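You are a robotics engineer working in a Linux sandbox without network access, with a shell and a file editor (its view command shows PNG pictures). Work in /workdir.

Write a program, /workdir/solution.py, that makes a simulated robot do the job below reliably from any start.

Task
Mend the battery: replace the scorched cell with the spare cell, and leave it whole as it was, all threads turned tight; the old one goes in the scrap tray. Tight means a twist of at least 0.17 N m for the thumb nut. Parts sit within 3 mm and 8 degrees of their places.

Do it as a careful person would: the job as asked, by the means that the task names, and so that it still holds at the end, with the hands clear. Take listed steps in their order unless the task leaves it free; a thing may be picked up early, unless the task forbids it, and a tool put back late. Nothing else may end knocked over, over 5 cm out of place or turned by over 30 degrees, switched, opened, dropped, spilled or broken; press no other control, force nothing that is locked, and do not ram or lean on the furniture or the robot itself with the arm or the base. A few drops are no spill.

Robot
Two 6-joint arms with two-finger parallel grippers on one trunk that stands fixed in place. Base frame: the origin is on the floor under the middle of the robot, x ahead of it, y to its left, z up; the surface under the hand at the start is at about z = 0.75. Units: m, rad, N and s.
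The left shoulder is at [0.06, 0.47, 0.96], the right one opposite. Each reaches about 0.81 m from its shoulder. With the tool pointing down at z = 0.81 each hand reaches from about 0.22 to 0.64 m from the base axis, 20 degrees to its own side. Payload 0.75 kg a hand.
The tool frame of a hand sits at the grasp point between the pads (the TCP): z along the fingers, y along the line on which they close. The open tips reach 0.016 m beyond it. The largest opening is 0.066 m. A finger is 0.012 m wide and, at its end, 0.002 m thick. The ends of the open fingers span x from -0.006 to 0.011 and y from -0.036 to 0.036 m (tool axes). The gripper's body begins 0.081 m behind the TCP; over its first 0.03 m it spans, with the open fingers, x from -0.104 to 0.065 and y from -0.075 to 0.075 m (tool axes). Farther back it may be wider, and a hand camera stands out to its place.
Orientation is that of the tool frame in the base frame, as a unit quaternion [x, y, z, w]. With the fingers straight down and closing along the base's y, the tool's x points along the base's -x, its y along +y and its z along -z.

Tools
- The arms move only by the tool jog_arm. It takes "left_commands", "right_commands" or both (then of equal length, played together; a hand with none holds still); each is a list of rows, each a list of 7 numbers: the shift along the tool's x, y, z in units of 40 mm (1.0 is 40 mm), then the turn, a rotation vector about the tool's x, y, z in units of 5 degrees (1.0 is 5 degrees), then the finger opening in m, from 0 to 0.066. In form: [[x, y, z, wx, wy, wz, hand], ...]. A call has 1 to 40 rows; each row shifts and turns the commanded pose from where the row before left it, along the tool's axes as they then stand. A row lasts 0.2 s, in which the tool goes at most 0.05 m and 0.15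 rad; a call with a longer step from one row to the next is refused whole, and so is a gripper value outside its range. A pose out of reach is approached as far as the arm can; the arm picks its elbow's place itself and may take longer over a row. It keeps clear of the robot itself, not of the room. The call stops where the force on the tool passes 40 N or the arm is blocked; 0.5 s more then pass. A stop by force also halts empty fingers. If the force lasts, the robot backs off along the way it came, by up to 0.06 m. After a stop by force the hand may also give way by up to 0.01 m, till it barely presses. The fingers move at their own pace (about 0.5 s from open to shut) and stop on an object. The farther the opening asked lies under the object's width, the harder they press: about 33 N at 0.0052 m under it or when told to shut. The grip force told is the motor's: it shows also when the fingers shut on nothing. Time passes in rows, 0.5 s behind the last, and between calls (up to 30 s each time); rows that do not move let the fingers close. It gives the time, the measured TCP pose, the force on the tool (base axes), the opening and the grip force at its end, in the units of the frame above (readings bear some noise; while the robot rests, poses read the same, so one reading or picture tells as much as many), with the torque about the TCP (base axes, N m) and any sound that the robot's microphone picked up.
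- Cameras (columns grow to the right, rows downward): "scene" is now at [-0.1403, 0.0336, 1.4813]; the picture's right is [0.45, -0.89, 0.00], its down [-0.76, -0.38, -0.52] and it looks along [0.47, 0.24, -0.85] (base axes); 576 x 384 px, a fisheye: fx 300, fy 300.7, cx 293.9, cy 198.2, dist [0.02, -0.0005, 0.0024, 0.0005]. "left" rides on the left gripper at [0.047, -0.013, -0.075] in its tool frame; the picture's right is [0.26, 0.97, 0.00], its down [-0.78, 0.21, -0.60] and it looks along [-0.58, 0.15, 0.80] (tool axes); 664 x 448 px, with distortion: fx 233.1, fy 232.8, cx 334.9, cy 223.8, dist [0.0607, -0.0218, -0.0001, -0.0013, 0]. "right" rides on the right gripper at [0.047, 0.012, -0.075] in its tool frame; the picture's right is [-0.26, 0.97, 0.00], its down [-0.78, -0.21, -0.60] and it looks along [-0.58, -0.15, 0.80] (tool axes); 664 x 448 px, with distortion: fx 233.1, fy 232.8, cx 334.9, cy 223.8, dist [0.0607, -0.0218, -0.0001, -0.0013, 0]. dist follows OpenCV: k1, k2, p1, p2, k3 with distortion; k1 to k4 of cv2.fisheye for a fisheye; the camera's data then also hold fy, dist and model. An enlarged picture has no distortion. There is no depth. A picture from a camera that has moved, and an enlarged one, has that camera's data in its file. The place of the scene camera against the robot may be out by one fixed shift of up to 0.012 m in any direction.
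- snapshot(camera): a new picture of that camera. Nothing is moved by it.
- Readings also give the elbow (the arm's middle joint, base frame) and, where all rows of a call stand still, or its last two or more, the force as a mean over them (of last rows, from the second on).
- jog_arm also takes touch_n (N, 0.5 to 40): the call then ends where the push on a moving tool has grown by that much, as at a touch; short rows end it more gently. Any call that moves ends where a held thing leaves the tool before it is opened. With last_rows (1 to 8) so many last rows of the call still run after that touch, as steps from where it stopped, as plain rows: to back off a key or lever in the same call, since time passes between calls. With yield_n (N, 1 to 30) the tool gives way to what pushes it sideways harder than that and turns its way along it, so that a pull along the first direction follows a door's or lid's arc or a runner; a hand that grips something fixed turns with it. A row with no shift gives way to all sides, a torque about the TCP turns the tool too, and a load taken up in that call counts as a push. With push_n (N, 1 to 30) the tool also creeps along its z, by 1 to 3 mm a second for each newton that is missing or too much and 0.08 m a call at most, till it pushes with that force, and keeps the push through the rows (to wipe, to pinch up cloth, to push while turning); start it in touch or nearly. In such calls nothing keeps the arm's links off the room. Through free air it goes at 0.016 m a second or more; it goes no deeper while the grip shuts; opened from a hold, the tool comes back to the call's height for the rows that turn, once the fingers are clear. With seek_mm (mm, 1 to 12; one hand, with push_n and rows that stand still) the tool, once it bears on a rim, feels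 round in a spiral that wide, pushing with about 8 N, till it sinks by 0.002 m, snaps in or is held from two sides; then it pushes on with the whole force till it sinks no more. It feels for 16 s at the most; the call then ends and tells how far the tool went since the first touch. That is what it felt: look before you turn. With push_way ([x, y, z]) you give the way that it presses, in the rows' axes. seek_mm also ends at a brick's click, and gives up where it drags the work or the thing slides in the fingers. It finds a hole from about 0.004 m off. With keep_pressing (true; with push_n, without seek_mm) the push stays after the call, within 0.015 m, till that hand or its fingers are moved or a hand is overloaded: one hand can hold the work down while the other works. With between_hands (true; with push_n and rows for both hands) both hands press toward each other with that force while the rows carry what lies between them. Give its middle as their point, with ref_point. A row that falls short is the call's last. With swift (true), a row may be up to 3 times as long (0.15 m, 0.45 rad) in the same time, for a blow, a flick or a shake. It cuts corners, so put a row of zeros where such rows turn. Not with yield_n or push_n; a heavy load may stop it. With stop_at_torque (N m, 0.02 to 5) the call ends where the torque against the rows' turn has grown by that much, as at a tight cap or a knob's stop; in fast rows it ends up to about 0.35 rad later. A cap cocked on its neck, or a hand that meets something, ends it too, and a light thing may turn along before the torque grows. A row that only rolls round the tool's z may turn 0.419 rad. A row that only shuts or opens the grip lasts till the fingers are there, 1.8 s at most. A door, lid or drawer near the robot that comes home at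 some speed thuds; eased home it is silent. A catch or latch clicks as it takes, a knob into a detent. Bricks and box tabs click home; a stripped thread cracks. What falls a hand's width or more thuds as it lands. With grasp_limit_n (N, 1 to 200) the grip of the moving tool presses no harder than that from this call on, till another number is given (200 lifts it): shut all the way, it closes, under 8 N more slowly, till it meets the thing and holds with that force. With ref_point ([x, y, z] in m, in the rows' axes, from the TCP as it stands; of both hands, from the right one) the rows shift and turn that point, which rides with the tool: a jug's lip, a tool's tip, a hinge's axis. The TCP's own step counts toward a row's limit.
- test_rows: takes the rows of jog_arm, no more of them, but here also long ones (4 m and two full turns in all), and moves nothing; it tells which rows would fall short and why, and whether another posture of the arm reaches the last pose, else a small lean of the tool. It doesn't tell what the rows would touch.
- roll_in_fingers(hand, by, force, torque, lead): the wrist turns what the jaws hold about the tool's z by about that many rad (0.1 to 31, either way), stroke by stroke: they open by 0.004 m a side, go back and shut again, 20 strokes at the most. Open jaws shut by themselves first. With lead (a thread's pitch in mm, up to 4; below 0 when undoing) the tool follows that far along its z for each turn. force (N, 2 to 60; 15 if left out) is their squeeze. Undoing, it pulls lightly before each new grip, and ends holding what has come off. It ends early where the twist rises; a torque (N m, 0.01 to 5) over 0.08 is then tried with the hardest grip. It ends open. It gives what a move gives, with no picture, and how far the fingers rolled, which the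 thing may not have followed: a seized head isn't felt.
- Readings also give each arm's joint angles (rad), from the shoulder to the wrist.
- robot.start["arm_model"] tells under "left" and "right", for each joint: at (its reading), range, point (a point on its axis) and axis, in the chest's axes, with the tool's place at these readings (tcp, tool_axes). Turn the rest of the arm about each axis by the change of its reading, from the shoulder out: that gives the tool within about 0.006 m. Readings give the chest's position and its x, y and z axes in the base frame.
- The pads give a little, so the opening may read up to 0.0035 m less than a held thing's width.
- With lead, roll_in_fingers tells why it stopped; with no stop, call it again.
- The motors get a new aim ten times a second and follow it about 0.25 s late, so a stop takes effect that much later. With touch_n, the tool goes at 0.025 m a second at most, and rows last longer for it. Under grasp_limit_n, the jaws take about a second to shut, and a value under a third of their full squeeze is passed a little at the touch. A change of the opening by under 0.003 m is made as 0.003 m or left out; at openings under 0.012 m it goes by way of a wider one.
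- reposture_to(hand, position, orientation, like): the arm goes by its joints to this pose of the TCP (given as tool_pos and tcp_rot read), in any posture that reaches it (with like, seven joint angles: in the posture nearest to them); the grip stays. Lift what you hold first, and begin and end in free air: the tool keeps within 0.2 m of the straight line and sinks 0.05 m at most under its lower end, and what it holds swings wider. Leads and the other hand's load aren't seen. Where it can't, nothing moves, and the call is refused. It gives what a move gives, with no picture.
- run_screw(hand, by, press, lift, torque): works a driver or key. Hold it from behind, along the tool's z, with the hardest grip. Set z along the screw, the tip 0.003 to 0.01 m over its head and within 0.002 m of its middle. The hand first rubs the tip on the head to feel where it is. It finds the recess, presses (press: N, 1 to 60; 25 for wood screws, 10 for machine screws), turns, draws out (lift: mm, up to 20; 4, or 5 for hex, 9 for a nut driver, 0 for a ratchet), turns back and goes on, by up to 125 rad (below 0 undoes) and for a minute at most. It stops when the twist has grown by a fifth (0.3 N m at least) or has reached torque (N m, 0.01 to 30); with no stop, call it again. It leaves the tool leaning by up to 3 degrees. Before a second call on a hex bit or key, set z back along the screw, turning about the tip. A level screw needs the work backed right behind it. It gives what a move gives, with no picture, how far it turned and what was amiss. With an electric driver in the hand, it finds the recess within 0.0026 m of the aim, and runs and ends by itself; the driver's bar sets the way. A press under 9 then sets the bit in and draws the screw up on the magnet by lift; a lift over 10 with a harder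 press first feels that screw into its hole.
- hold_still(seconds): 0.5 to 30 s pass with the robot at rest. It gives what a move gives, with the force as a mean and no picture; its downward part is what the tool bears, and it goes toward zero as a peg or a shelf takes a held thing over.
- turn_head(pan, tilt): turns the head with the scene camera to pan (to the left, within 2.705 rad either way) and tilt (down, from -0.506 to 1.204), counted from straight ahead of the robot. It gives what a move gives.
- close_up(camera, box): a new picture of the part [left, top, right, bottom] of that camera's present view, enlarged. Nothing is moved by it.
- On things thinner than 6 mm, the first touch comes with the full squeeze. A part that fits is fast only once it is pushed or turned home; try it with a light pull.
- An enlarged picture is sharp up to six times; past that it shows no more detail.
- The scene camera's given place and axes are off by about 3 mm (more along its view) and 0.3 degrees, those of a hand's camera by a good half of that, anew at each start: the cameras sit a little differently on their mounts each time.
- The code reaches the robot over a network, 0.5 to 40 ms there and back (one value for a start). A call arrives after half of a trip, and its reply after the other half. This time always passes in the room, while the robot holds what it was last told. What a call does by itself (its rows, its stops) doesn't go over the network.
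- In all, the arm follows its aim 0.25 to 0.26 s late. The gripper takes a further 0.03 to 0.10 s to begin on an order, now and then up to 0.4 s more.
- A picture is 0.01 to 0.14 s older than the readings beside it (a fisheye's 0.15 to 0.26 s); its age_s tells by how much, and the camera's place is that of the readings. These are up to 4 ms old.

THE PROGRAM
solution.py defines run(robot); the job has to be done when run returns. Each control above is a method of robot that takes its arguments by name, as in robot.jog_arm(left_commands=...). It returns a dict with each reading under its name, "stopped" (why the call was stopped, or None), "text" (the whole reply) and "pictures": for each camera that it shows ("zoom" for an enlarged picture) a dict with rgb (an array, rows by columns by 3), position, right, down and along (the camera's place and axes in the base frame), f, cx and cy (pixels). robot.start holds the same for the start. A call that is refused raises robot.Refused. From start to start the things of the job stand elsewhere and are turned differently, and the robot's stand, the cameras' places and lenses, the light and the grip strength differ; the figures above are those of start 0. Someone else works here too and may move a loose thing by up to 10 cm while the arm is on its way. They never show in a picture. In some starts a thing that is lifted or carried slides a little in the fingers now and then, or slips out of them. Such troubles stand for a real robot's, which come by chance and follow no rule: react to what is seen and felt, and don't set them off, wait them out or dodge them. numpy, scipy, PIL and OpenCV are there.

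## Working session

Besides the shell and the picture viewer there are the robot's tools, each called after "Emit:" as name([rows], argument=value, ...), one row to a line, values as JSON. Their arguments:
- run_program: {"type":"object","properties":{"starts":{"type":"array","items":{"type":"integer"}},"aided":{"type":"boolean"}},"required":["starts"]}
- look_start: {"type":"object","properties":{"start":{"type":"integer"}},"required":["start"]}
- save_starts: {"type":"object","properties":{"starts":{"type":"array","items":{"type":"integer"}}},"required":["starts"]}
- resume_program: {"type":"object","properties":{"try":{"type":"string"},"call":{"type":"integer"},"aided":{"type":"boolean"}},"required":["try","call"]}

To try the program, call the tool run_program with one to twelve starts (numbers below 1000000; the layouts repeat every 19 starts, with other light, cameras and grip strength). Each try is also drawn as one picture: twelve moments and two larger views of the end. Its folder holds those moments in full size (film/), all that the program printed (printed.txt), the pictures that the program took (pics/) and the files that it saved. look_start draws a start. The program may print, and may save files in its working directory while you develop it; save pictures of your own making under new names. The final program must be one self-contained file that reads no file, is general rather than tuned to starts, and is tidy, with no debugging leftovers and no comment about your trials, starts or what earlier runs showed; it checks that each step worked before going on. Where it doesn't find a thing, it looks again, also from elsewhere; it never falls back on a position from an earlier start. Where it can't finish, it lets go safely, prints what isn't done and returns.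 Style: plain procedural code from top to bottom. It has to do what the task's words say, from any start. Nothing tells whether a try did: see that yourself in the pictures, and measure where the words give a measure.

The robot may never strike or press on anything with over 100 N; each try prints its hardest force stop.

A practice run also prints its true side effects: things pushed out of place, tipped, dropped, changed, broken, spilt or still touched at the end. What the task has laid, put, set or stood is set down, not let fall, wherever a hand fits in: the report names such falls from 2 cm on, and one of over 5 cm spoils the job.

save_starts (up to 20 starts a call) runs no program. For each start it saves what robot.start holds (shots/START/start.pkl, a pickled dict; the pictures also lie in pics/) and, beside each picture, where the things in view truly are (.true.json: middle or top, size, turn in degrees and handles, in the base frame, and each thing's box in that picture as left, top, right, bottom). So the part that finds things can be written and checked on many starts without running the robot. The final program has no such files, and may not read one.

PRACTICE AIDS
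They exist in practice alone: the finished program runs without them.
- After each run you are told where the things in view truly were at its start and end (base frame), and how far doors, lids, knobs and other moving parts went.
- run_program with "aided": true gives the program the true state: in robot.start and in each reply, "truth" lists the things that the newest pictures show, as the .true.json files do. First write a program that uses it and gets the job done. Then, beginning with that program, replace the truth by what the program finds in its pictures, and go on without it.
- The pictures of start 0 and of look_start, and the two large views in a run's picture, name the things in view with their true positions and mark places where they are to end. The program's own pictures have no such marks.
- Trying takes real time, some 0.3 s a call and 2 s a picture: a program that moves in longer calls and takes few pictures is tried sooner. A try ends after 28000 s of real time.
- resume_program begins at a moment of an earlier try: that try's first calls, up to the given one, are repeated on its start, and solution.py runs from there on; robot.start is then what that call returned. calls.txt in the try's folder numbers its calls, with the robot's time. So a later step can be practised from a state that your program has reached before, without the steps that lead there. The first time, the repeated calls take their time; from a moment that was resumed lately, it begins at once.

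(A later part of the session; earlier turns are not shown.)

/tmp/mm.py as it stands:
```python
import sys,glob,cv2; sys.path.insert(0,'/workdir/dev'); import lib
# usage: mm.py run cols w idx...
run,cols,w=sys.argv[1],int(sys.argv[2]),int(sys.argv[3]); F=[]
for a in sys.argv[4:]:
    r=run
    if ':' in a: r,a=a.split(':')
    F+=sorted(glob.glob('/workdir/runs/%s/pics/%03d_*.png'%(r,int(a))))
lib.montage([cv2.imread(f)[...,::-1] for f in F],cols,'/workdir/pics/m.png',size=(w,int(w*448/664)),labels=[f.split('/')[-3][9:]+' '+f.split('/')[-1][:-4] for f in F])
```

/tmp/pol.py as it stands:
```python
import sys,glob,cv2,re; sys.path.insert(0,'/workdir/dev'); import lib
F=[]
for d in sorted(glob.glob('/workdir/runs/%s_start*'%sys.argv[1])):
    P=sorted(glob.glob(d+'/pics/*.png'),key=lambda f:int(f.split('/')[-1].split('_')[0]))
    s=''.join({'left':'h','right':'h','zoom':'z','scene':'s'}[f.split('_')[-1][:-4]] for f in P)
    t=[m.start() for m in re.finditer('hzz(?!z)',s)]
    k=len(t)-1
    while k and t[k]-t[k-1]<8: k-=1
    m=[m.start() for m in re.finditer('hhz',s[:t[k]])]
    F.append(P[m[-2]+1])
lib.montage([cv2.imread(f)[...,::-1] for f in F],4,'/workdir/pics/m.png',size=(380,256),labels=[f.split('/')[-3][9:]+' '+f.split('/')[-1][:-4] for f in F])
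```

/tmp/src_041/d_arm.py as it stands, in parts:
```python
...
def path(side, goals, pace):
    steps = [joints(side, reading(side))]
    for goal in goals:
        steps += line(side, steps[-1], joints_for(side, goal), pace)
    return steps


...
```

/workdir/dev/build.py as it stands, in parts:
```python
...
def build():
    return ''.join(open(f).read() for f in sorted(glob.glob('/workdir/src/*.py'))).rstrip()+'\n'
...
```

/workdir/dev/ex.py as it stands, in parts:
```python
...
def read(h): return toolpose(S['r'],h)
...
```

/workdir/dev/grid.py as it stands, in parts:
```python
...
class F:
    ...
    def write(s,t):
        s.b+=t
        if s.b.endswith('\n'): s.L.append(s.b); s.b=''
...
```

```bash
cd /workdir && python -c "import sys; sys.path.insert(0,'dev'); import build; open('solution.py','w').write(build.build())" && python -c "compile(open('solution.py').read(),'s','exec')" && md5sum solution.py && cp solution.py /tmp/solution_050.py && diff /tmp/solution_047.py solution.py | wc -l; for r in runs/046_* runs/047_*; do n=${r##*start}; echo "$r layout $((n%19)) calls $(wc -l < $r/calls.txt) $(stat -c %y $r/solution.py | cut -c12-19) $(ls -tr $r/pics/* | head -1 | xargs stat -c %y | cut -c12-19) $(stat -c %y $r/calls.txt | cut -c12-19)"; done; grep -h "END real" runs/044_*/out.txt | tr '\n' ' '; grep "END real\|PLAN\|PRINT" runs/048_start359/out.txt | cut -c1-150
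```

```text
1abba9f9363cf088cdbafd2fc831dd38  solution.py
68
runs/046_start323 layout 0 calls 663 03:36:05 00:00:00 00:00:00
runs/046_start324 layout 1 calls 588 03:36:47 00:00:00 00:00:00
runs/046_start325 layout 2 calls 794 03:35:19 00:00:00 00:00:00
runs/046_start326 layout 3 calls 524 03:36:03 00:00:00 00:00:00
runs/046_start327 layout 4 calls 522 03:35:19 00:00:00 00:00:00
runs/046_start328 layout 5 calls 748 03:36:43 00:00:00 00:00:00
runs/046_start329 layout 6 calls 553 03:35:19 00:00:00 00:00:00
runs/046_start330 layout 7 calls 599 03:35:19 00:00:00 00:00:00
runs/046_start331 layout 8 calls 536 03:36:46 00:00:00 00:00:00
runs/046_start332 layout 9 calls 643 03:36:05 00:00:00 00:00:00
runs/046_start333 layout 10 calls 808 03:36:05 00:00:00 00:00:00
runs/046_start334 layout 11 calls 568 03:36:45 00:00:00 00:00:00
runs/047_start335 layout 12 calls 572 04:23:00 00:00:00 00:00:00
runs/047_start336 layout 13 calls 562 04:22:25 00:00:00 00:00:00
runs/047_start337 layout 14 calls 756 04:23:37 00:00:00 00:00:00
runs/047_start338 layout 15 calls 599 04:23:38 00:00:00 00:00:00
runs/047_start339 layout 16 calls 556 04:22:57 00:00:00 00:00:00
runs/047_start340 layout 17 calls 1007 04:22:24 00:00:00 00:00:00
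runs/047_start341 layout 18 calls 808 04:22:24 00:00:00 00:00:00
runs/047_start344 layout 2 calls 779 04:22:59 00:00:00 00:00:00
runs/047_start347 layout 5 calls 837 04:23:35 00:00:00 00:00:00
runs/047_start350 layout 8 calls 559 04:22:25 00:00:00 00:00:00
runs/047_start352 layout 10 calls 941 04:23:39 00:00:00 00:00:00
runs/047_start359 layout 17 calls 371 04:23:00 00:00:00 00:00:00
 588  687.3 END real 1738 cpu 99  545  663.7 END real 1751 cpu 74  663  793.0 END real 1940 cpu 121  831 1260.5 END real 3078 cpu 103  571  657.1 END real 1697 cpu 70  586  695.9 END real 1826 cpu 108  603  671.4 END real 1775 cpu 74  578  662.3 END real 1711 cpu 70  613  724.5 END real 1872 cpu 104  569  659.7 END real 1736 cpu 68  942 1285.4 END real 3164 cpu 93  750 1141.8 END real 2712 cpu 81   26  525.1 PRINT Trouble: test.
  32  529.9 PLAN cover 1 right from (495.1 -113.7 864.5 yaw 91 lean -20 q [ 32  53  54  22  64 -64]) to holder (495.2 -112.1 850.6 yaw 92 lean -20 q [
  81  567.6 PLAN board 41 right from (494.8 -108.1 860.8 yaw 2 lean -10 q [41 56 49 -5 69 43]) to mat (352.4 -130.0 779.8 yaw 2 lean -10 q [ 52  43  9
 121  603.3 END real 1043 cpu 21
```

Emit:
run_program(starts=[361,362,364,365,367,368,370,372,373,375,376,377])

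```text
start 361: the program ran to its end; ended at 683 s after 600 calls; force stops 0; side effects: none; picture: runs/050_start361/film.png
truly, at the start (base frame, m): spare cell middle [0.316, 0.106, 0.788], turned -172.0 degrees; contact board middle [0.4, -0.11, 0.842], turned -90.0 degrees; pack cover middle [0.4, -0.11, 0.837], turned -90.0 degrees; thumb nut middle [0.4, -0.022, 0.848], turned -90.0 degrees; thumb nut middle [0.4, -0.198, 0.848], turned -90.0 degrees; scrap top [0.329, 0.251, 0.754], turned -89.0 degrees; battery pack holder middle [0.4, -0.11, 0.801], turned -90.0 degrees; scrap tray middle [0.329, 0.251, 0.764], turned -89.0 degrees; repair board middle [0.38, -0.08, 0.76], turned -90.0 degrees; motor power cord middle [0.563, 0.242, 0.758]; table tennis ball middle [0.637, -0.18, 0.816], turned -90.0 degrees; small plastic cup middle [0.637, -0.18, 0.774], turned -90.0 degrees; taped wire joint middle [0.591, -0.004, 0.755], turned -104.0 degrees; yellow link wire middle [0.631, -0.094, 0.755]; battery pack leaflet middle [0.345, -0.516, 0.883], turned -92.0 degrees; white return wire middle [0.638, -0.072, 0.754]
truly, at the end (base frame, m): contact board middle [0.403, -0.106, 0.842], turned -91.0 degrees; pack cover middle [0.403, -0.106, 0.837], turned -91.0 degrees; thumb nut middle [0.403, -0.019, 0.848], turned 1.0 degrees; thumb nut middle [0.401, -0.195, 0.848], turned -2.0 degrees; scorched cell middle [0.329, 0.249, 0.763], turned 1.0 degrees; scrap top [0.329, 0.251, 0.754], turned -89.0 degrees; battery pack leaflet middle [0.345, -0.516, 0.883], turned -92.0 degrees; scrap tray middle [0.329, 0.251, 0.764], turned -89.0 degrees; battery pack holder middle [0.402, -0.107, 0.801], turned -91.0 degrees; repair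 board middle [0.381, -0.078, 0.76], turned -90.0 degrees
truly, parts that move: motor shaft turns from 0 (shut) to 360 (open) degrees: 0 at the start, 0 to 0 on the way, 0 at the end; bench power switch turns from -10 (shut) to 10 (open) degrees: 10 at the start, 10 to 10 on the way, 10 at the end
Trouble: the right arm was stopped in row 6 (right hand): the held thing left the tool; the commanded pose is now the measured one.

start 362: the program ran to its end; ended at 686 s after 558 calls; force stops 0; side effects: none; picture: runs/050_start362/film.png
truly, at the start (base frame, m): spare cell middle [0.27, -0.058, 0.788], turned -102.0 degrees; contact board middle [0.35, -0.06, 0.842], turned -90.0 degrees; pack cover middle [0.35, -0.06, 0.837], turned -90.0 degrees; thumb nut middle [0.35, 0.028, 0.848], turned -90.0 degrees; thumb nut middle [0.35, -0.148, 0.848], turned -90.0 degrees; scrap top [0.348, 0.28, 0.754], turned -78.0 degrees; battery pack holder middle [0.35, -0.06, 0.801], turned -90.0 degrees; repair board middle [0.33, -0.03, 0.76], turned -90.0 degrees; scrap tray middle [0.348, 0.28, 0.764], turned -78.0 degrees; table tennis ball middle [0.587, -0.13, 0.816], turned -90.0 degrees; barrel power plug middle [0.52, 0.097, 0.761], turned -124.0 degrees; barrel power jack middle [0.546, 0.079, 0.76], turned -124.0 degrees; small plastic cup middle [0.587, -0.13, 0.774], turned -90.0 degrees; motor power cord middle [0.513, 0.292, 0.758]; taped wire joint middle [0.541, 0.046, 0.755], turned -104.0 degrees; red spare wire middle [0.58, 0.084, 0.759]
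truly, at the end (base frame, m): contact board middle [0.354, -0.059, 0.842], turned -87.0 degrees; pack cover middle [0.354, -0.059, 0.837], turned -87.0 degrees; thumb nut middle [0.349, 0.029, 0.848], turned -22.0 degrees; thumb nut middle [0.357, -0.146, 0.848], turned 27.0 degrees; scorched cell middle [0.347, 0.279, 0.763], turned 12.0 degrees; scrap top [0.348, 0.28, 0.754], turned -78.0 degrees; battery pack leaflet middle [0.312, -0.513, 0.883], turned -81.0 degrees; scrap tray middle [0.348, 0.28, 0.764], turned -78.0 degrees; motor power cord middle [0.513, 0.292, 0.758]; battery pack holder middle [0.353, -0.059, 0.801], turned -87.0 degrees; table tennis ball middle [0.565, -0.395, 0.774], turned -90.0 degrees
truly, parts that move: bench power switch turns from -10 (shut) to 10 (open) degrees: 10 at the start, 10 to 10 on the way, 10 at the end

start 364: the program ran to its end; ended at 642 s after 509 calls; force stops 0; side effects: none; picture: runs/050_start364/film.png
truly, at the start (base frame, m): lithium cell middle [0.4, -0.003, 0.798], turned -90.0 degrees; lithium cell middle [0.4, -0.041, 0.798], turned -90.0 degrees; spare cell middle [0.329, -0.061, 0.788], turned -70.0 degrees; lithium cell middle [0.4, -0.117, 0.798], turned -90.0 degrees; contact board middle [0.4, -0.06, 0.842], turned -90.0 degrees; pack cover middle [0.4, -0.06, 0.837], turned -90.0 degrees; thumb nut middle [0.4, 0.028, 0.848], turned -90.0 degrees; thumb nut middle [0.4, -0.148, 0.848], turned -90.0 degrees; scorched cell middle [0.4, -0.079, 0.798], turned -90.0 degrees; scrap top [0.384, 0.299, 0.754], turned -81.0 degrees; battery pack holder middle [0.4, -0.06, 0.801], turned -90.0 degrees; repair board middle [0.38, -0.03, 0.76], turned -90.0 degrees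; scrap tray middle [0.384, 0.299, 0.764], turned -81.0 degrees; table tennis ball middle [0.637, -0.13, 0.816], turned -90.0 degrees; small plastic cup middle [0.637, -0.13, 0.774], turned -90.0 degrees; yellow link wire middle [0.631, -0.044, 0.755]
truly, at the end (base frame, m): contact board middle [0.4, -0.057, 0.842], turned -90.0 degrees; pack cover middle [0.4, -0.058, 0.837], turned -90.0 degrees; thumb nut middle [0.399, 0.03, 0.848], turned 14.0 degrees; thumb nut middle [0.4, -0.146, 0.848], turned 52.0 degrees; scorched cell middle [0.384, 0.295, 0.763], turned -172.0 degrees; scrap top [0.384, 0.299, 0.754], turned -81.0 degrees; battery pack leaflet middle [0.389, -0.523, 0.883], turned -89.0 degrees; scrap tray middle [0.384, 0.299, 0.764], turned -81.0 degrees; battery pack holder middle [0.4, -0.058, 0.801], turned -90.0 degrees
truly, parts that move: bench power switch turns from -10 (shut) to 10 (open) degrees: 10 at the start, 10 to 10 on the way, 10 at the end

start 365: the program ran to its end; ended at 663 s after 528 calls; force stops 0; side effects: none; picture: runs/050_start365/film.png
truly, at the start (base frame, m): spare cell middle [0.307, 0.08, 0.788], turned -179.0 degrees; contact board middle [0.35, -0.06, 0.842], turned -90.0 degrees; pack cover middle [0.35, -0.06, 0.837], turned -90.0 degrees; thumb nut middle [0.35, 0.028, 0.848], turned -90.0 degrees; thumb nut middle [0.35, -0.148, 0.848], turned -90.0 degrees; scrap top [0.276, 0.273, 0.754], turned -103.0 degrees; battery pack holder middle [0.35, -0.06, 0.801], turned -90.0 degrees; scrap tray middle [0.276, 0.273, 0.764], turned -103.0 degrees; repair board middle [0.33, -0.03, 0.76], turned -90.0 degrees; barrel power plug middle [0.52, 0.097, 0.761], turned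 -124.0 degrees; barrel power jack middle [0.546, 0.079, 0.76], turned -124.0 degrees; taped wire joint middle [0.541, 0.046, 0.755], turned -104.0 degrees; motor power cord middle [0.513, 0.292, 0.758]; red spare wire middle [0.58, 0.084, 0.759]; orange extension wire middle [0.584, 0.083, 0.76]; brown extension wire middle [0.585, 0.081, 0.76]
truly, at the end (base frame, m): contact board middle [0.351, -0.06, 0.842], turned -90.0 degrees; pack cover middle [0.351, -0.06, 0.837], turned -90.0 degrees; thumb nut middle [0.351, 0.028, 0.848], turned 13.0 degrees; thumb nut middle [0.35, -0.148, 0.848], turned 32.0 degrees; scorched cell middle [0.277, 0.27, 0.763], turned 167.0 degrees; scrap top [0.277, 0.271, 0.754], turned -103.0 degrees; battery pack leaflet middle [0.328, -0.506, 0.883], turned -94.0 degrees; scrap tray middle [0.277, 0.271, 0.764], turned -103.0 degrees; motor power cord middle [0.513, 0.292, 0.758]; battery pack holder middle [0.351, -0.06, 0.801], turned -90.0 degrees; table tennis ball middle [0.565, -0.395, 0.774], turned -90.0 degrees
truly, parts that move: bench power switch turns from -10 (shut) to 10 (open) degrees: 10 at the start, 10 to 10 on the way, 10 at the end

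start 367: the program ran to its end; ended at 669 s after 552 calls; force stops 0; side effects: none; picture: runs/050_start367/film.png
truly, at the start (base frame, m): spare cell middle [0.419, -0.296, 0.782], turned -159.0 degrees; contact board middle [0.35, -0.16, 0.842], turned -90.0 degrees; pack cover middle [0.35, -0.16, 0.837], turned -90.0 degrees; thumb nut middle [0.35, -0.072, 0.848], turned -90.0 degrees; thumb nut middle [0.35, -0.248, 0.848], turned -90.0 degrees; scrap top [0.331, 0.215, 0.754], turned -77.0 degrees; barrel power plug middle [0.52, -0.003, 0.761], turned -124.0 degrees; scrap tray middle [0.331, 0.215, 0.764], turned -77.0 degrees; repair board middle [0.33, -0.13, 0.76], turned -90.0 degrees; battery pack holder middle [0.35, -0.16, 0.801], turned -90.0 degrees; barrel power jack middle [0.546, -0.021, 0.76], turned -124.0 degrees; motor power cord middle [0.513, 0.192, 0.758]; taped wire joint middle [0.541, -0.054, 0.755], turned -104.0 degrees; red spare wire middle [0.58, -0.016, 0.759]; table tennis ball middle [0.587, -0.23, 0.816], turned -90.0 degrees; orange extension wire middle [0.584, -0.017, 0.76]
truly, at the end (base frame, m): contact board middle [0.353, -0.156, 0.842], turned -88.0 degrees; pack cover middle [0.352, -0.156, 0.837], turned -88.0 degrees; thumb nut middle [0.349, -0.069, 0.848], turned 16.0 degrees; thumb nut middle [0.356, -0.245, 0.848], turned -6.0 degrees; scorched cell middle [0.332, 0.215, 0.763], turned 13.0 degrees; scrap top [0.332, 0.215, 0.754], turned -77.0 degrees; battery pack leaflet middle [0.312, -0.584, 0.883], turned -83.0 degrees; scrap tray middle [0.332, 0.215, 0.764], turned -77.0 degrees; battery pack holder middle [0.352, -0.157, 0.801], turned -88.0 degrees; repair board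 middle [0.331, -0.128, 0.76], turned -90.0 degrees; table tennis ball middle [0.587, -0.23, 0.816], turned -90.0 degrees; motor power cord middle [0.513, 0.192, 0.758]; motor power adapter middle [0.597, 0.394, 0.799], turned -90.0 degrees
truly, parts that move: bench power switch turns from -10 (shut) to 10 (open) degrees: 10 at the start, 10 to 10 on the way, 10 at the end

start 368: the program ran to its end; ended at 760 s after 599 calls; force stops 0; side effects: none; picture: runs/050_start368/film.png
truly, at the start (base frame, m): spare cell middle [0.549, 0.19, 0.761], turned -93.0 degrees; lithium cell middle [0.45, -0.067, 0.798], turned -90.0 degrees; contact board middle [0.45, -0.01, 0.842], turned -90.0 degrees; pack cover middle [0.45, -0.01, 0.837], turned -90.0 degrees; thumb nut middle [0.45, 0.078, 0.848], turned -90.0 degrees; thumb nut middle [0.45, -0.098, 0.848], turned -90.0 degrees; scrap top [0.391, 0.352, 0.754], turned -121.0 degrees; battery pack holder middle [0.45, -0.01, 0.801], turned -90.0 degrees; repair board middle [0.43, 0.02, 0.76], turned -90.0 degrees; scrap tray middle [0.391, 0.352, 0.764], turned -121.0 degrees; motor power cord middle [0.613, 0.342, 0.758]; table tennis ball middle [0.687, -0.08, 0.816], turned -90.0 degrees; battery pack leaflet middle [0.409, -0.465, 0.883], turned -86.0 degrees; small plastic cup middle [0.687, -0.08, 0.774], turned -90.0 degrees; barrel power plug middle [0.62, 0.147, 0.761], turned -124.0 degrees; yellow link wire middle [0.681, 0.006, 0.755]
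truly, at the end (base frame, m): contact board middle [0.449, -0.008, 0.842], turned -89.0 degrees; pack cover middle [0.449, -0.008, 0.837], turned -89.0 degrees; thumb nut middle [0.448, 0.079, 0.848], turned -15.0 degrees; thumb nut middle [0.45, -0.097, 0.848], turned -48.0 degrees; scorched cell middle [0.391, 0.35, 0.763], turned -31.0 degrees; scrap top [0.391, 0.352, 0.754], turned -121.0 degrees; battery pack leaflet middle [0.409, -0.465, 0.883], turned -86.0 degrees; scrap tray middle [0.391, 0.352, 0.764], turned -121.0 degrees
truly, parts that move: bench power switch turns from -10 (shut) to 10 (open) degrees: 10 at the start, 10 to 10 on the way, 10 at the end

start 370: the program ran to its end; ended at 640 s after 417 calls; force stops 0; side effects: none; picture: runs/050_start370/film.png
truly, at the start (base frame, m): lithium cell middle [0.4, -0.003, 0.798], turned -90.0 degrees; lithium cell middle [0.4, -0.041, 0.798], turned -90.0 degrees; spare cell middle [0.265, 0.065, 0.759], turned 91.0 degrees; contact board middle [0.4, -0.06, 0.842], turned -90.0 degrees; pack cover middle [0.4, -0.06, 0.837], turned -90.0 degrees; thumb nut middle [0.4, 0.028, 0.848], turned -90.0 degrees; thumb nut middle [0.4, -0.148, 0.848], turned -90.0 degrees; scrap top [0.366, 0.267, 0.754], turned -91.0 degrees; battery pack holder middle [0.4, -0.06, 0.801], turned -90.0 degrees; repair board middle [0.38, -0.03, 0.76], turned -90.0 degrees; scrap tray middle [0.366, 0.267, 0.764], turned -91.0 degrees; table tennis ball middle [0.637, -0.13, 0.816], turned -90.0 degrees; small plastic cup middle [0.637, -0.13, 0.774], turned -90.0 degrees; taped wire joint middle [0.591, 0.046, 0.755], turned -104.0 degrees; yellow link wire middle [0.631, -0.044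, 0.755]; barrel power plug middle [0.57, 0.097, 0.761], turned -124.0 degrees
truly, at the end (base frame, m): lithium cell middle [0.4, -0.003, 0.798], turned -89.0 degrees; lithium cell middle [0.4, -0.041, 0.798], turned -89.0 degrees; spare cell middle [0.401, -0.079, 0.798], turned -128.0 degrees; lithium cell middle [0.401, -0.117, 0.798], turned -90.0 degrees; contact board middle [0.401, -0.059, 0.842], turned -89.0 degrees; pack cover middle [0.401, -0.059, 0.837], turned -89.0 degrees; thumb nut middle [0.347, 0.088, 0.762], turned -152.0 degrees; thumb nut middle [0.332, -0.207, 0.762], turned -160.0 degrees; scorched cell middle [0.364, 0.263, 0.763], turned 178.0 degrees; scrap top [0.366, 0.267, 0.754], turned -91.0 degrees; battery pack leaflet middle [0.376, -0.497, 0.883], turned -94.0 degrees; scrap tray middle [0.366, 0.267, 0.764], turned -91.0 degrees; battery pack holder middle [0.4, -0.06, 0.801], turned -89.0 degrees
Trouble: the nut on the black post is not where it was thought to be.
Trouble: no hand has a way to move the nut on the black post.
Trouble: no hand has a way to move the nut on the black post.
Trouble: no hand has a way to move the nut on the black post.
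Trouble: no hand has a way to move the nut on the black post.
Trouble: no hand has a way to move the nut on the black post.
Gave up, as it went wrong too often. Not done: put on and tighten the nut on the black post; put on and tighten the nut on the red post.

start 372: the program ran to its end; ended at 666 s after 554 calls; force stops 0; side effects: none; picture: runs/050_start372/film.png
truly, at the start (base frame, m): lithium cell middle [0.45, -0.103, 0.798], turned -90.0 degrees; spare cell middle [0.383, -0.206, 0.788], turned 141.0 degrees; lithium cell middle [0.45, -0.217, 0.798], turned -90.0 degrees; contact board middle [0.45, -0.16, 0.842], turned -90.0 degrees; pack cover middle [0.45, -0.16, 0.837], turned -90.0 degrees; thumb nut middle [0.45, -0.072, 0.848], turned -90.0 degrees; thumb nut middle [0.45, -0.248, 0.848], turned -90.0 degrees; scorched cell middle [0.45, -0.179, 0.798], turned -90.0 degrees; scrap top [0.423, 0.178, 0.754], turned -82.0 degrees; battery pack holder middle [0.45, -0.16, 0.801], turned -90.0 degrees; scrap tray middle [0.423, 0.178, 0.764], turned -82.0 degrees; repair board middle [0.43, -0.13, 0.76], turned -90.0 degrees; table tennis ball middle [0.687, -0.23, 0.816], turned -90.0 degrees; barrel power plug middle [0.62, -0.003, 0.761], turned -124.0 degrees
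truly, at the end (base frame, m): lithium cell middle [0.446, -0.142, 0.798], turned -88.0 degrees; spare cell middle [0.448, -0.18, 0.798], turned 152.0 degrees; lithium cell middle [0.45, -0.218, 0.798], turned -88.0 degrees; contact board middle [0.448, -0.161, 0.842], turned -88.0 degrees; pack cover middle [0.448, -0.161, 0.837], turned -88.0 degrees; thumb nut middle [0.444, -0.073, 0.848], turned 15.0 degrees; thumb nut middle [0.451, -0.249, 0.848], turned -180.0 degrees; scorched cell middle [0.422, 0.176, 0.763], turned 8.0 degrees; scrap top [0.423, 0.178, 0.754], turned -82.0 degrees; scrap tray middle [0.423, 0.178, 0.764], turned -82.0 degrees; battery pack holder middle [0.447, -0.161, 0.801], turned -88.0 degrees; battery pack leaflet middle [0.44, -0.619, 0.883], turned -97.0 degrees; repair board middle [0.43, -0.13, 0.76], turned -90.0 degrees

start 373: the program ran to its end; ended at 756 s after 598 calls; force stops 0; side effects: none; picture: runs/050_start373/film.png
truly, at the start (base frame, m): spare cell middle [0.448, 0.082, 0.761], turned -96.0 degrees; contact board middle [0.35, -0.11, 0.842], turned -90.0 degrees; pack cover middle [0.35, -0.11, 0.837], turned -90.0 degrees; thumb nut middle [0.35, -0.022, 0.848], turned -90.0 degrees; thumb nut middle [0.35, -0.198, 0.848], turned -90.0 degrees; scrap top [0.319, 0.231, 0.754], turned -57.0 degrees; battery pack holder middle [0.35, -0.11, 0.801], turned -90.0 degrees; repair board middle [0.33, -0.08, 0.76], turned -90.0 degrees; scrap tray middle [0.319, 0.231, 0.764], turned -57.0 degrees; table tennis ball middle [0.587, -0.18, 0.816], turned -90.0 degrees; small plastic cup middle [0.587, -0.18, 0.774], turned -90.0 degrees; barrel power plug middle [0.519, 0.047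, 0.76], turned -124.0 degrees; yellow link wire middle [0.581, -0.094, 0.755]; taped wire joint middle [0.541, -0.004, 0.755], turned -104.0 degrees; white return wire middle [0.588, -0.073, 0.754]; motor power cord middle [0.513, 0.242, 0.758]
truly, at the end (base frame, m): lithium cell middle [0.348, -0.05, 0.798], turned -89.0 degrees; lithium cell middle [0.349, -0.087, 0.798], turned -89.0 degrees; spare cell middle [0.349, -0.125, 0.798], turned 155.0 degrees; lithium cell middle [0.35, -0.163, 0.798], turned -89.0 degrees; contact board middle [0.35, -0.107, 0.842], turned -89.0 degrees; pack cover middle [0.35, -0.106, 0.837], turned -89.0 degrees; thumb nut middle [0.348, -0.018, 0.848], turned 23.0 degrees; thumb nut middle [0.35, -0.194, 0.848], turned -83.0 degrees; scorched cell middle [0.319, 0.23, 0.763], turned -147.0 degrees; scrap top [0.319, 0.231, 0.754], turned -57.0 degrees; battery pack leaflet middle [0.32, -0.527, 0.883], turned -82.0 degrees; scrap tray middle [0.319, 0.231, 0.764], turned -57.0 degrees; battery pack holder middle [0.349, -0.106, 0.801], turned -89.0 degrees; repair board middle [0.331, -0.078, 0.76], turned -90.0 degrees; motor power cord middle [0.513, 0.242, 0.758]; table tennis ball middle [0.587, -0.18, 0.816], turned -90.0 degrees
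truly, parts that move: bench power switch turns from -10 (shut) to 10 (open) degrees: 10 at the start, 10 to 10 on the way, 10 at the end

start 375: the program ran to its end; ended at 711 s after 594 calls; force stops 0; side effects: none; picture: runs/050_start375/film.png
truly, at the start (base frame, m): spare cell middle [0.366, -0.012, 0.788], turned 66.0 degrees; contact board middle [0.4, -0.16, 0.842], turned -90.0 degrees; pack cover middle [0.4, -0.16, 0.837], turned -90.0 degrees; thumb nut middle [0.4, -0.072, 0.848], turned -90.0 degrees; thumb nut middle [0.4, -0.248, 0.848], turned -90.0 degrees; scrap top [0.352, 0.167, 0.754], turned -69.0 degrees; scrap tray middle [0.352, 0.167, 0.764], turned -69.0 degrees; battery pack holder middle [0.4, -0.16, 0.801], turned -90.0 degrees; repair board middle [0.38, -0.13, 0.76], turned -90.0 degrees; barrel power plug middle [0.57, -0.003, 0.761], turned -124.0 degrees; motor power cord middle [0.563, 0.192, 0.758]; barrel power jack middle [0.596, -0.021, 0.76], turned -124.0 degrees; table tennis ball middle [0.637, -0.23, 0.816], turned -90.0 degrees; red spare wire middle [0.63, -0.016, 0.759]; orange extension wire middle [0.634, -0.017, 0.76]; brown extension wire middle [0.635, -0.019, 0.76]
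truly, at the end (base frame, m): spare cell middle [0.399, -0.178, 0.798], turned 87.0 degrees; lithium cell middle [0.399, -0.216, 0.798], turned -89.0 degrees; contact board middle [0.399, -0.16, 0.842], turned -89.0 degrees; pack cover middle [0.399, -0.16, 0.837], turned -89.0 degrees; thumb nut middle [0.398, -0.072, 0.848], turned 18.0 degrees; thumb nut middle [0.399, -0.248, 0.848], turned -179.0 degrees; scorched cell middle [0.352, 0.165, 0.763], turned -158.0 degrees; scrap top [0.352, 0.167, 0.754], turned -69.0 degrees; scrap tray middle [0.352, 0.167, 0.764], turned -69.0 degrees; battery pack holder middle [0.399, -0.16, 0.801], turned -89.0 degrees; battery pack leaflet middle [0.366, -0.624, 0.883], turned -88.0 degrees; repair board middle [0.381, -0.129, 0.76], turned -90.0 degrees
truly, parts that move: bench power switch turns from -10 (shut) to 10 (open) degrees: 10 at the start, 10 to 10 on the way, 10 at the end
Trouble: the nut on the black post has swung in the fingers.

start 376: the program ran to its end; ended at 830 s after 631 calls; force stops 0; side effects: none; picture: runs/050_start376/film.png
truly, at the start (base frame, m): spare cell middle [0.451, -0.023, 0.759], turned -91.0 degrees; contact board middle [0.35, -0.16, 0.842], turned -90.0 degrees; pack cover middle [0.35, -0.16, 0.837], turned -90.0 degrees; thumb nut middle [0.35, -0.072, 0.848], turned -90.0 degrees; thumb nut middle [0.35, -0.248, 0.848], turned -90.0 degrees; scrap top [0.252, 0.208, 0.754], turned -76.0 degrees; scrap tray middle [0.252, 0.208, 0.764], turned -76.0 degrees; motor power cord middle [0.513, 0.192, 0.758]; barrel power plug middle [0.52, -0.003, 0.761], turned -125.0 degrees; table tennis ball middle [0.587, -0.23, 0.816], turned -90.0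 degrees; repair board middle [0.33, -0.13, 0.76], turned -90.0 degrees; battery pack holder middle [0.35, -0.16, 0.801], turned -90.0 degrees; barrel power jack middle [0.546, -0.021, 0.76], turned -125.0 degrees; spare wire connector middle [0.543, -0.039, 0.753], turned -149.0 degrees; small plastic cup middle [0.587, -0.23, 0.774], turned -90.0 degrees; taped wire joint middle [0.541, -0.054, 0.755], turned -104.0 degrees
truly, at the end (base frame, m): lithium cell middle [0.348, -0.102, 0.798], turned -89.0 degrees; lithium cell middle [0.348, -0.14, 0.798], turned -89.0 degrees; spare cell middle [0.349, -0.178, 0.798], turned 55.0 degrees; contact board middle [0.349, -0.16, 0.842], turned -90.0 degrees; pack cover middle [0.349, -0.159, 0.837], turned -90.0 degrees; thumb nut middle [0.348, -0.071, 0.848], turned 23.0 degrees; thumb nut middle [0.35, -0.247, 0.848], turned -179.0 degrees; scorched cell middle [0.257, 0.209, 0.763], turned -166.0 degrees; scrap top [0.253, 0.207, 0.754], turned -76.0 degrees; scrap tray middle [0.253, 0.207, 0.764], turned -76.0 degrees; battery pack leaflet middle [0.28, -0.592, 0.883], turned -90.0 degrees; battery pack holder middle [0.349, -0.159, 0.801], turned -89.0 degrees; repair board middle [0.331, -0.129, 0.76], turned -90.0 degrees; motor power cord middle [0.513, 0.192, 0.758]; table tennis ball middle [0.587, -0.23, 0.816], turned -90.0 degrees; motor power adapter middle [0.597, 0.394, 0.799], turned -90.0 degrees
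truly, parts that move: bench power switch turns from -10 (shut) to 10 (open) degrees: 10 at the start, 10 to 10 on the way, 10 at the end; motor shaft turns from 0 (shut) to 360 (open) degrees: 0 at the start, 0 to 0 on the way, 0 at the end
Trouble: no hand has a way to move the spare cell.
Trouble: no hand has a way to move the spare cell.

start 377: the program ran to its end; ended at 732 s after 631 calls; force stops 0; side effects: none; picture: runs/050_start377/film.png
truly, at the start (base frame, m): lithium cell middle [0.45, -0.103, 0.798], turned -90.0 degrees; lithium cell middle [0.45, -0.141, 0.798], turned -90.0 degrees; spare cell middle [0.461, 0.045, 0.788], turned -17.0 degrees; lithium cell middle [0.45, -0.217, 0.798], turned -90.0 degrees; contact board middle [0.45, -0.16, 0.842], turned -90.0 degrees; pack cover middle [0.45, -0.16, 0.837], turned -90.0 degrees; thumb nut middle [0.45, -0.072, 0.848], turned -90.0 degrees; thumb nut middle [0.45, -0.248, 0.848], turned -90.0 degrees; scorched cell middle [0.45, -0.179, 0.798], turned -90.0 degrees; scrap top [0.393, 0.189, 0.754], turned -73.0 degrees; scrap tray middle [0.393, 0.189, 0.764], turned -73.0 degrees; repair board middle [0.43, -0.13, 0.76], turned -90.0 degrees; battery pack holder middle [0.45, -0.16, 0.801], turned -90.0 degrees; barrel power plug middle [0.62, -0.003, 0.761], turned -124.0 degrees; motor power cord middle [0.613, 0.192, 0.758]; barrel power jack middle [0.646, -0.021, 0.76], turned -124.0 degrees
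truly, at the end (base frame, m): lithium cell middle [0.446, -0.102, 0.798], turned -88.0 degrees; lithium cell middle [0.448, -0.14, 0.798], turned -88.0 degrees; spare cell middle [0.449, -0.178, 0.798], turned 19.0 degrees; lithium cell middle [0.451, -0.216, 0.798], turned -87.0 degrees; contact board middle [0.448, -0.159, 0.842], turned -88.0 degrees; pack cover middle [0.448, -0.159, 0.837], turned -88.0 degrees; thumb nut middle [0.445, -0.071, 0.848], turned 40.0 degrees; thumb nut middle [0.452, -0.247, 0.848], turned 115.0 degrees; scorched cell middle [0.395, 0.186, 0.763], turned 17.0 degrees; scrap top [0.393, 0.189, 0.754], turned -73.0 degrees; scrap tray middle [0.393, 0.189, 0.764], turned -73.0 degrees; battery pack leaflet middle [0.411, -0.592, 0.883], turned -94.0 degrees; battery pack holder middle [0.449, -0.159, 0.801], turned -88.0 degrees; repair board middle [0.431, -0.129, 0.76], turned -90.0 degrees
Trouble: the nut on the red post is not where it was thought to be.
```

```bash
cd /workdir; md5sum solution.py; timeout 40 python /tmp/pol.py 050; ls -la pics/m.png
```

```text
1abba9f9363cf088cdbafd2fc831dd38  solution.py
-rw-r--r-- 1 agent agent 1844997 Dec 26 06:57 pics/m.png
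```

View /workdir/pics/m.png

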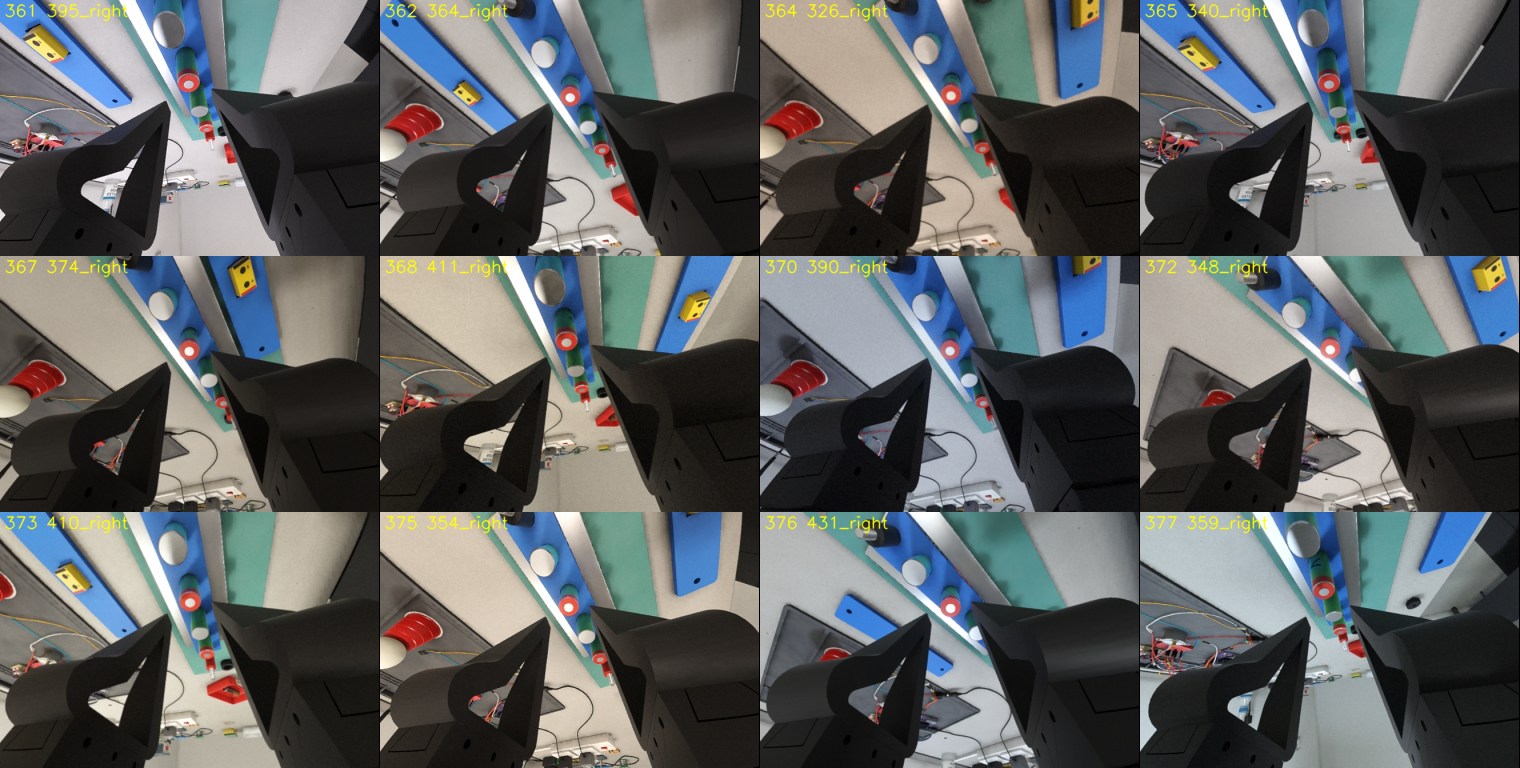

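View /workdir/runs/050_start370/film.png

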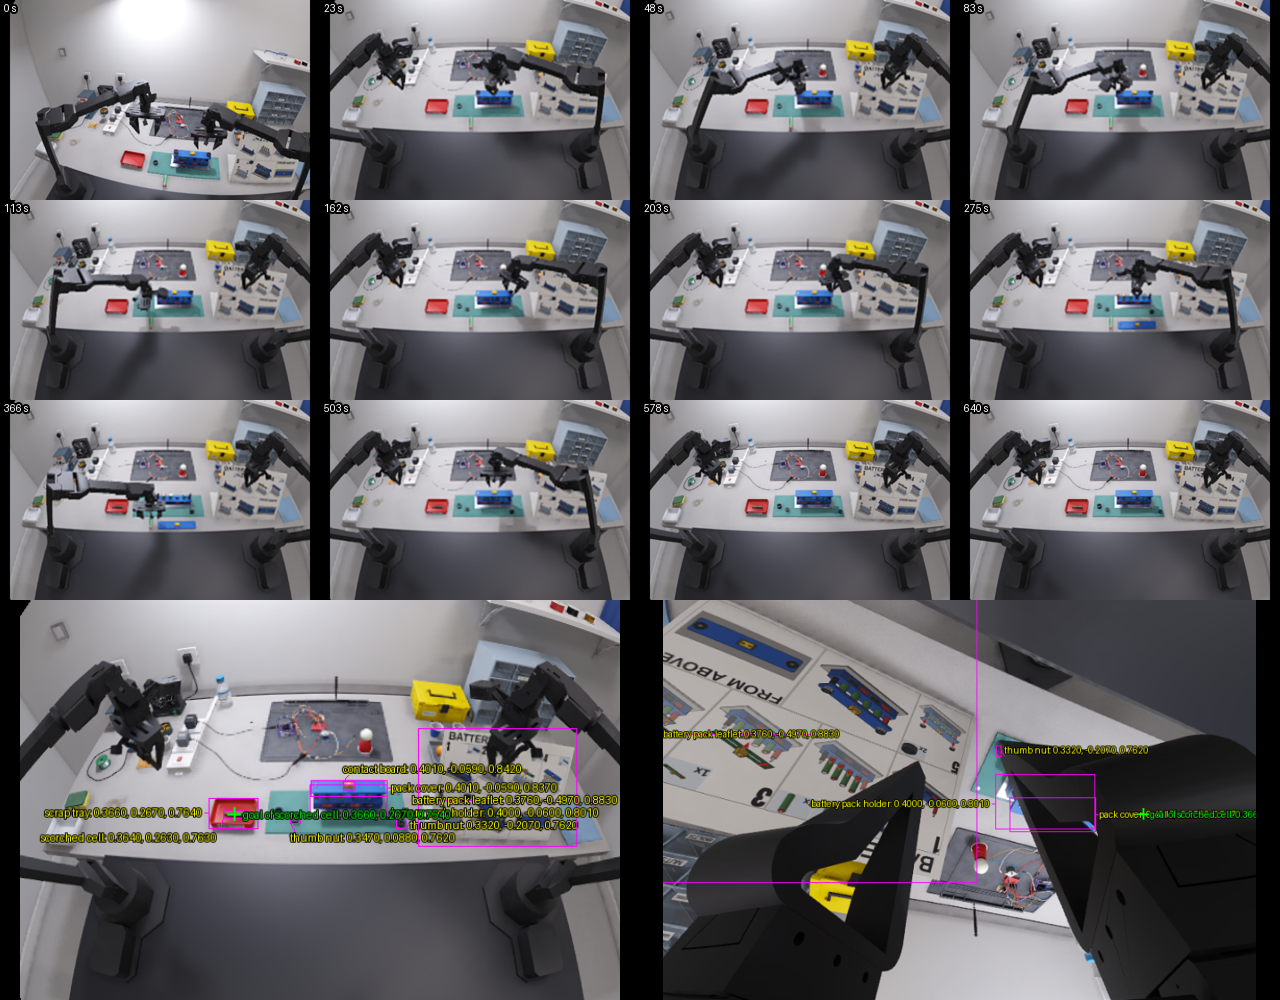

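```bash
cd /workdir; cmp solution.py runs/050_start361/solution.py && echo same; grep -n "open(\|pickle\|truth\|/workdir" solution.py; grep -n "^import\|^from" solution.py; wc -l solution.py; ls runs/050_start370/pics | grep scene.png | tr '\n' ' '
```

```text
same
10:from itertools import chain
12:import cv2
13:import numpy as np
14:from scipy.spatial.transform import Rotation
1750 solution.py
000_scene.png 005_scene.png 006_scene.png 008_scene.png 228_scene.png 438_scene.png 444_scene.png 448_scene.png 452_scene.png 456_scene.png 
```

```bash
cd /workdir; python /tmp/mm.py 050_start370 3 520 229 436 439 440 441 442; ls runs/050_start370/pics | grep png | awk -F_ '$1>425' | tr '\n' ' '; rm -rf __pycache__
```

```text
426_zoom.png 430_right.png 431_right.png 432_zoom.png 434_right.png 436_right.png 438_scene.png 439_zoom.png 440_zoom.png 441_zoom.png 442_zoom.png 443_zoom.png 444_scene.png 445_zoom.png 446_zoom.png 447_zoom.png 448_scene.png 449_zoom.png 450_zoom.png 451_zoom.png 452_scene.png 453_zoom.png 454_zoom.png 455_zoom.png 456_scene.png 457_zoom.png 458_zoom.png 459_zoom.png 
```

View /workdir/pics/m.png

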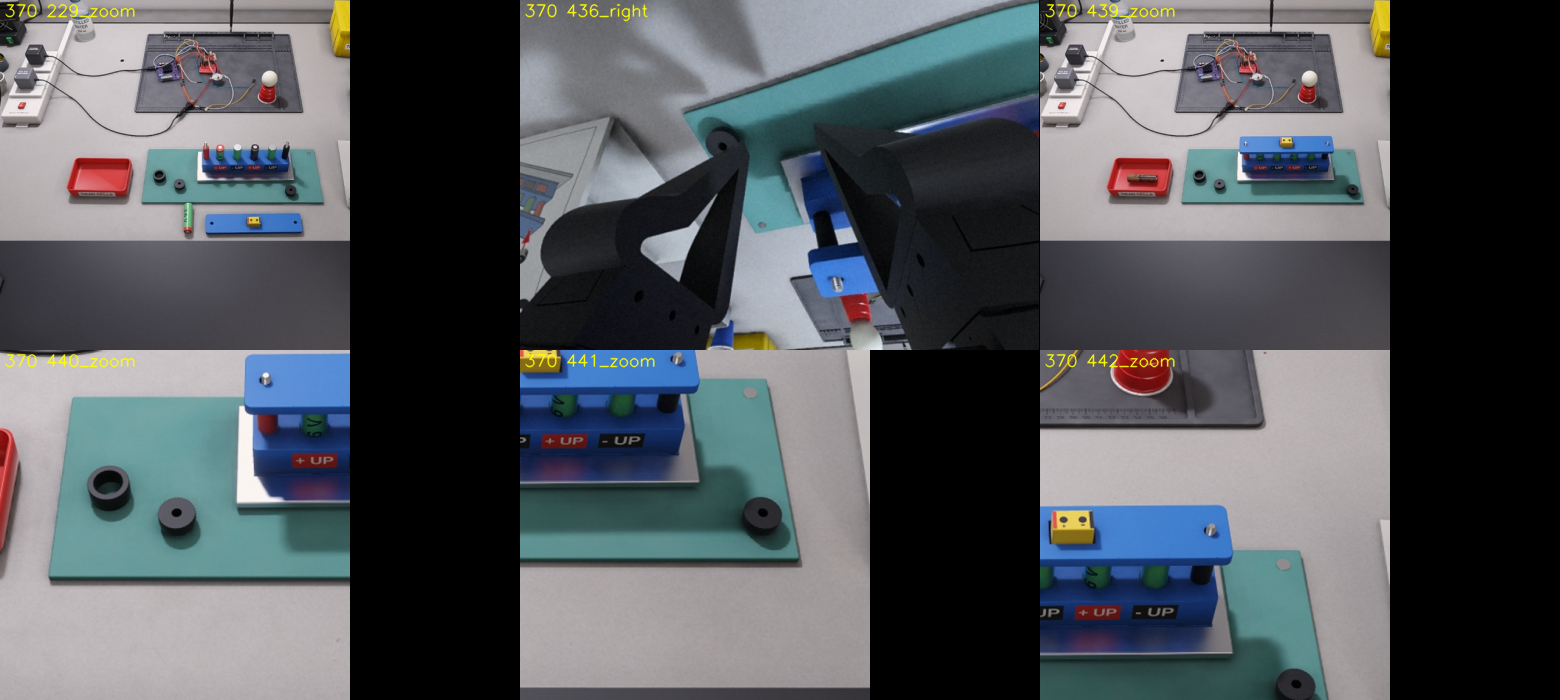

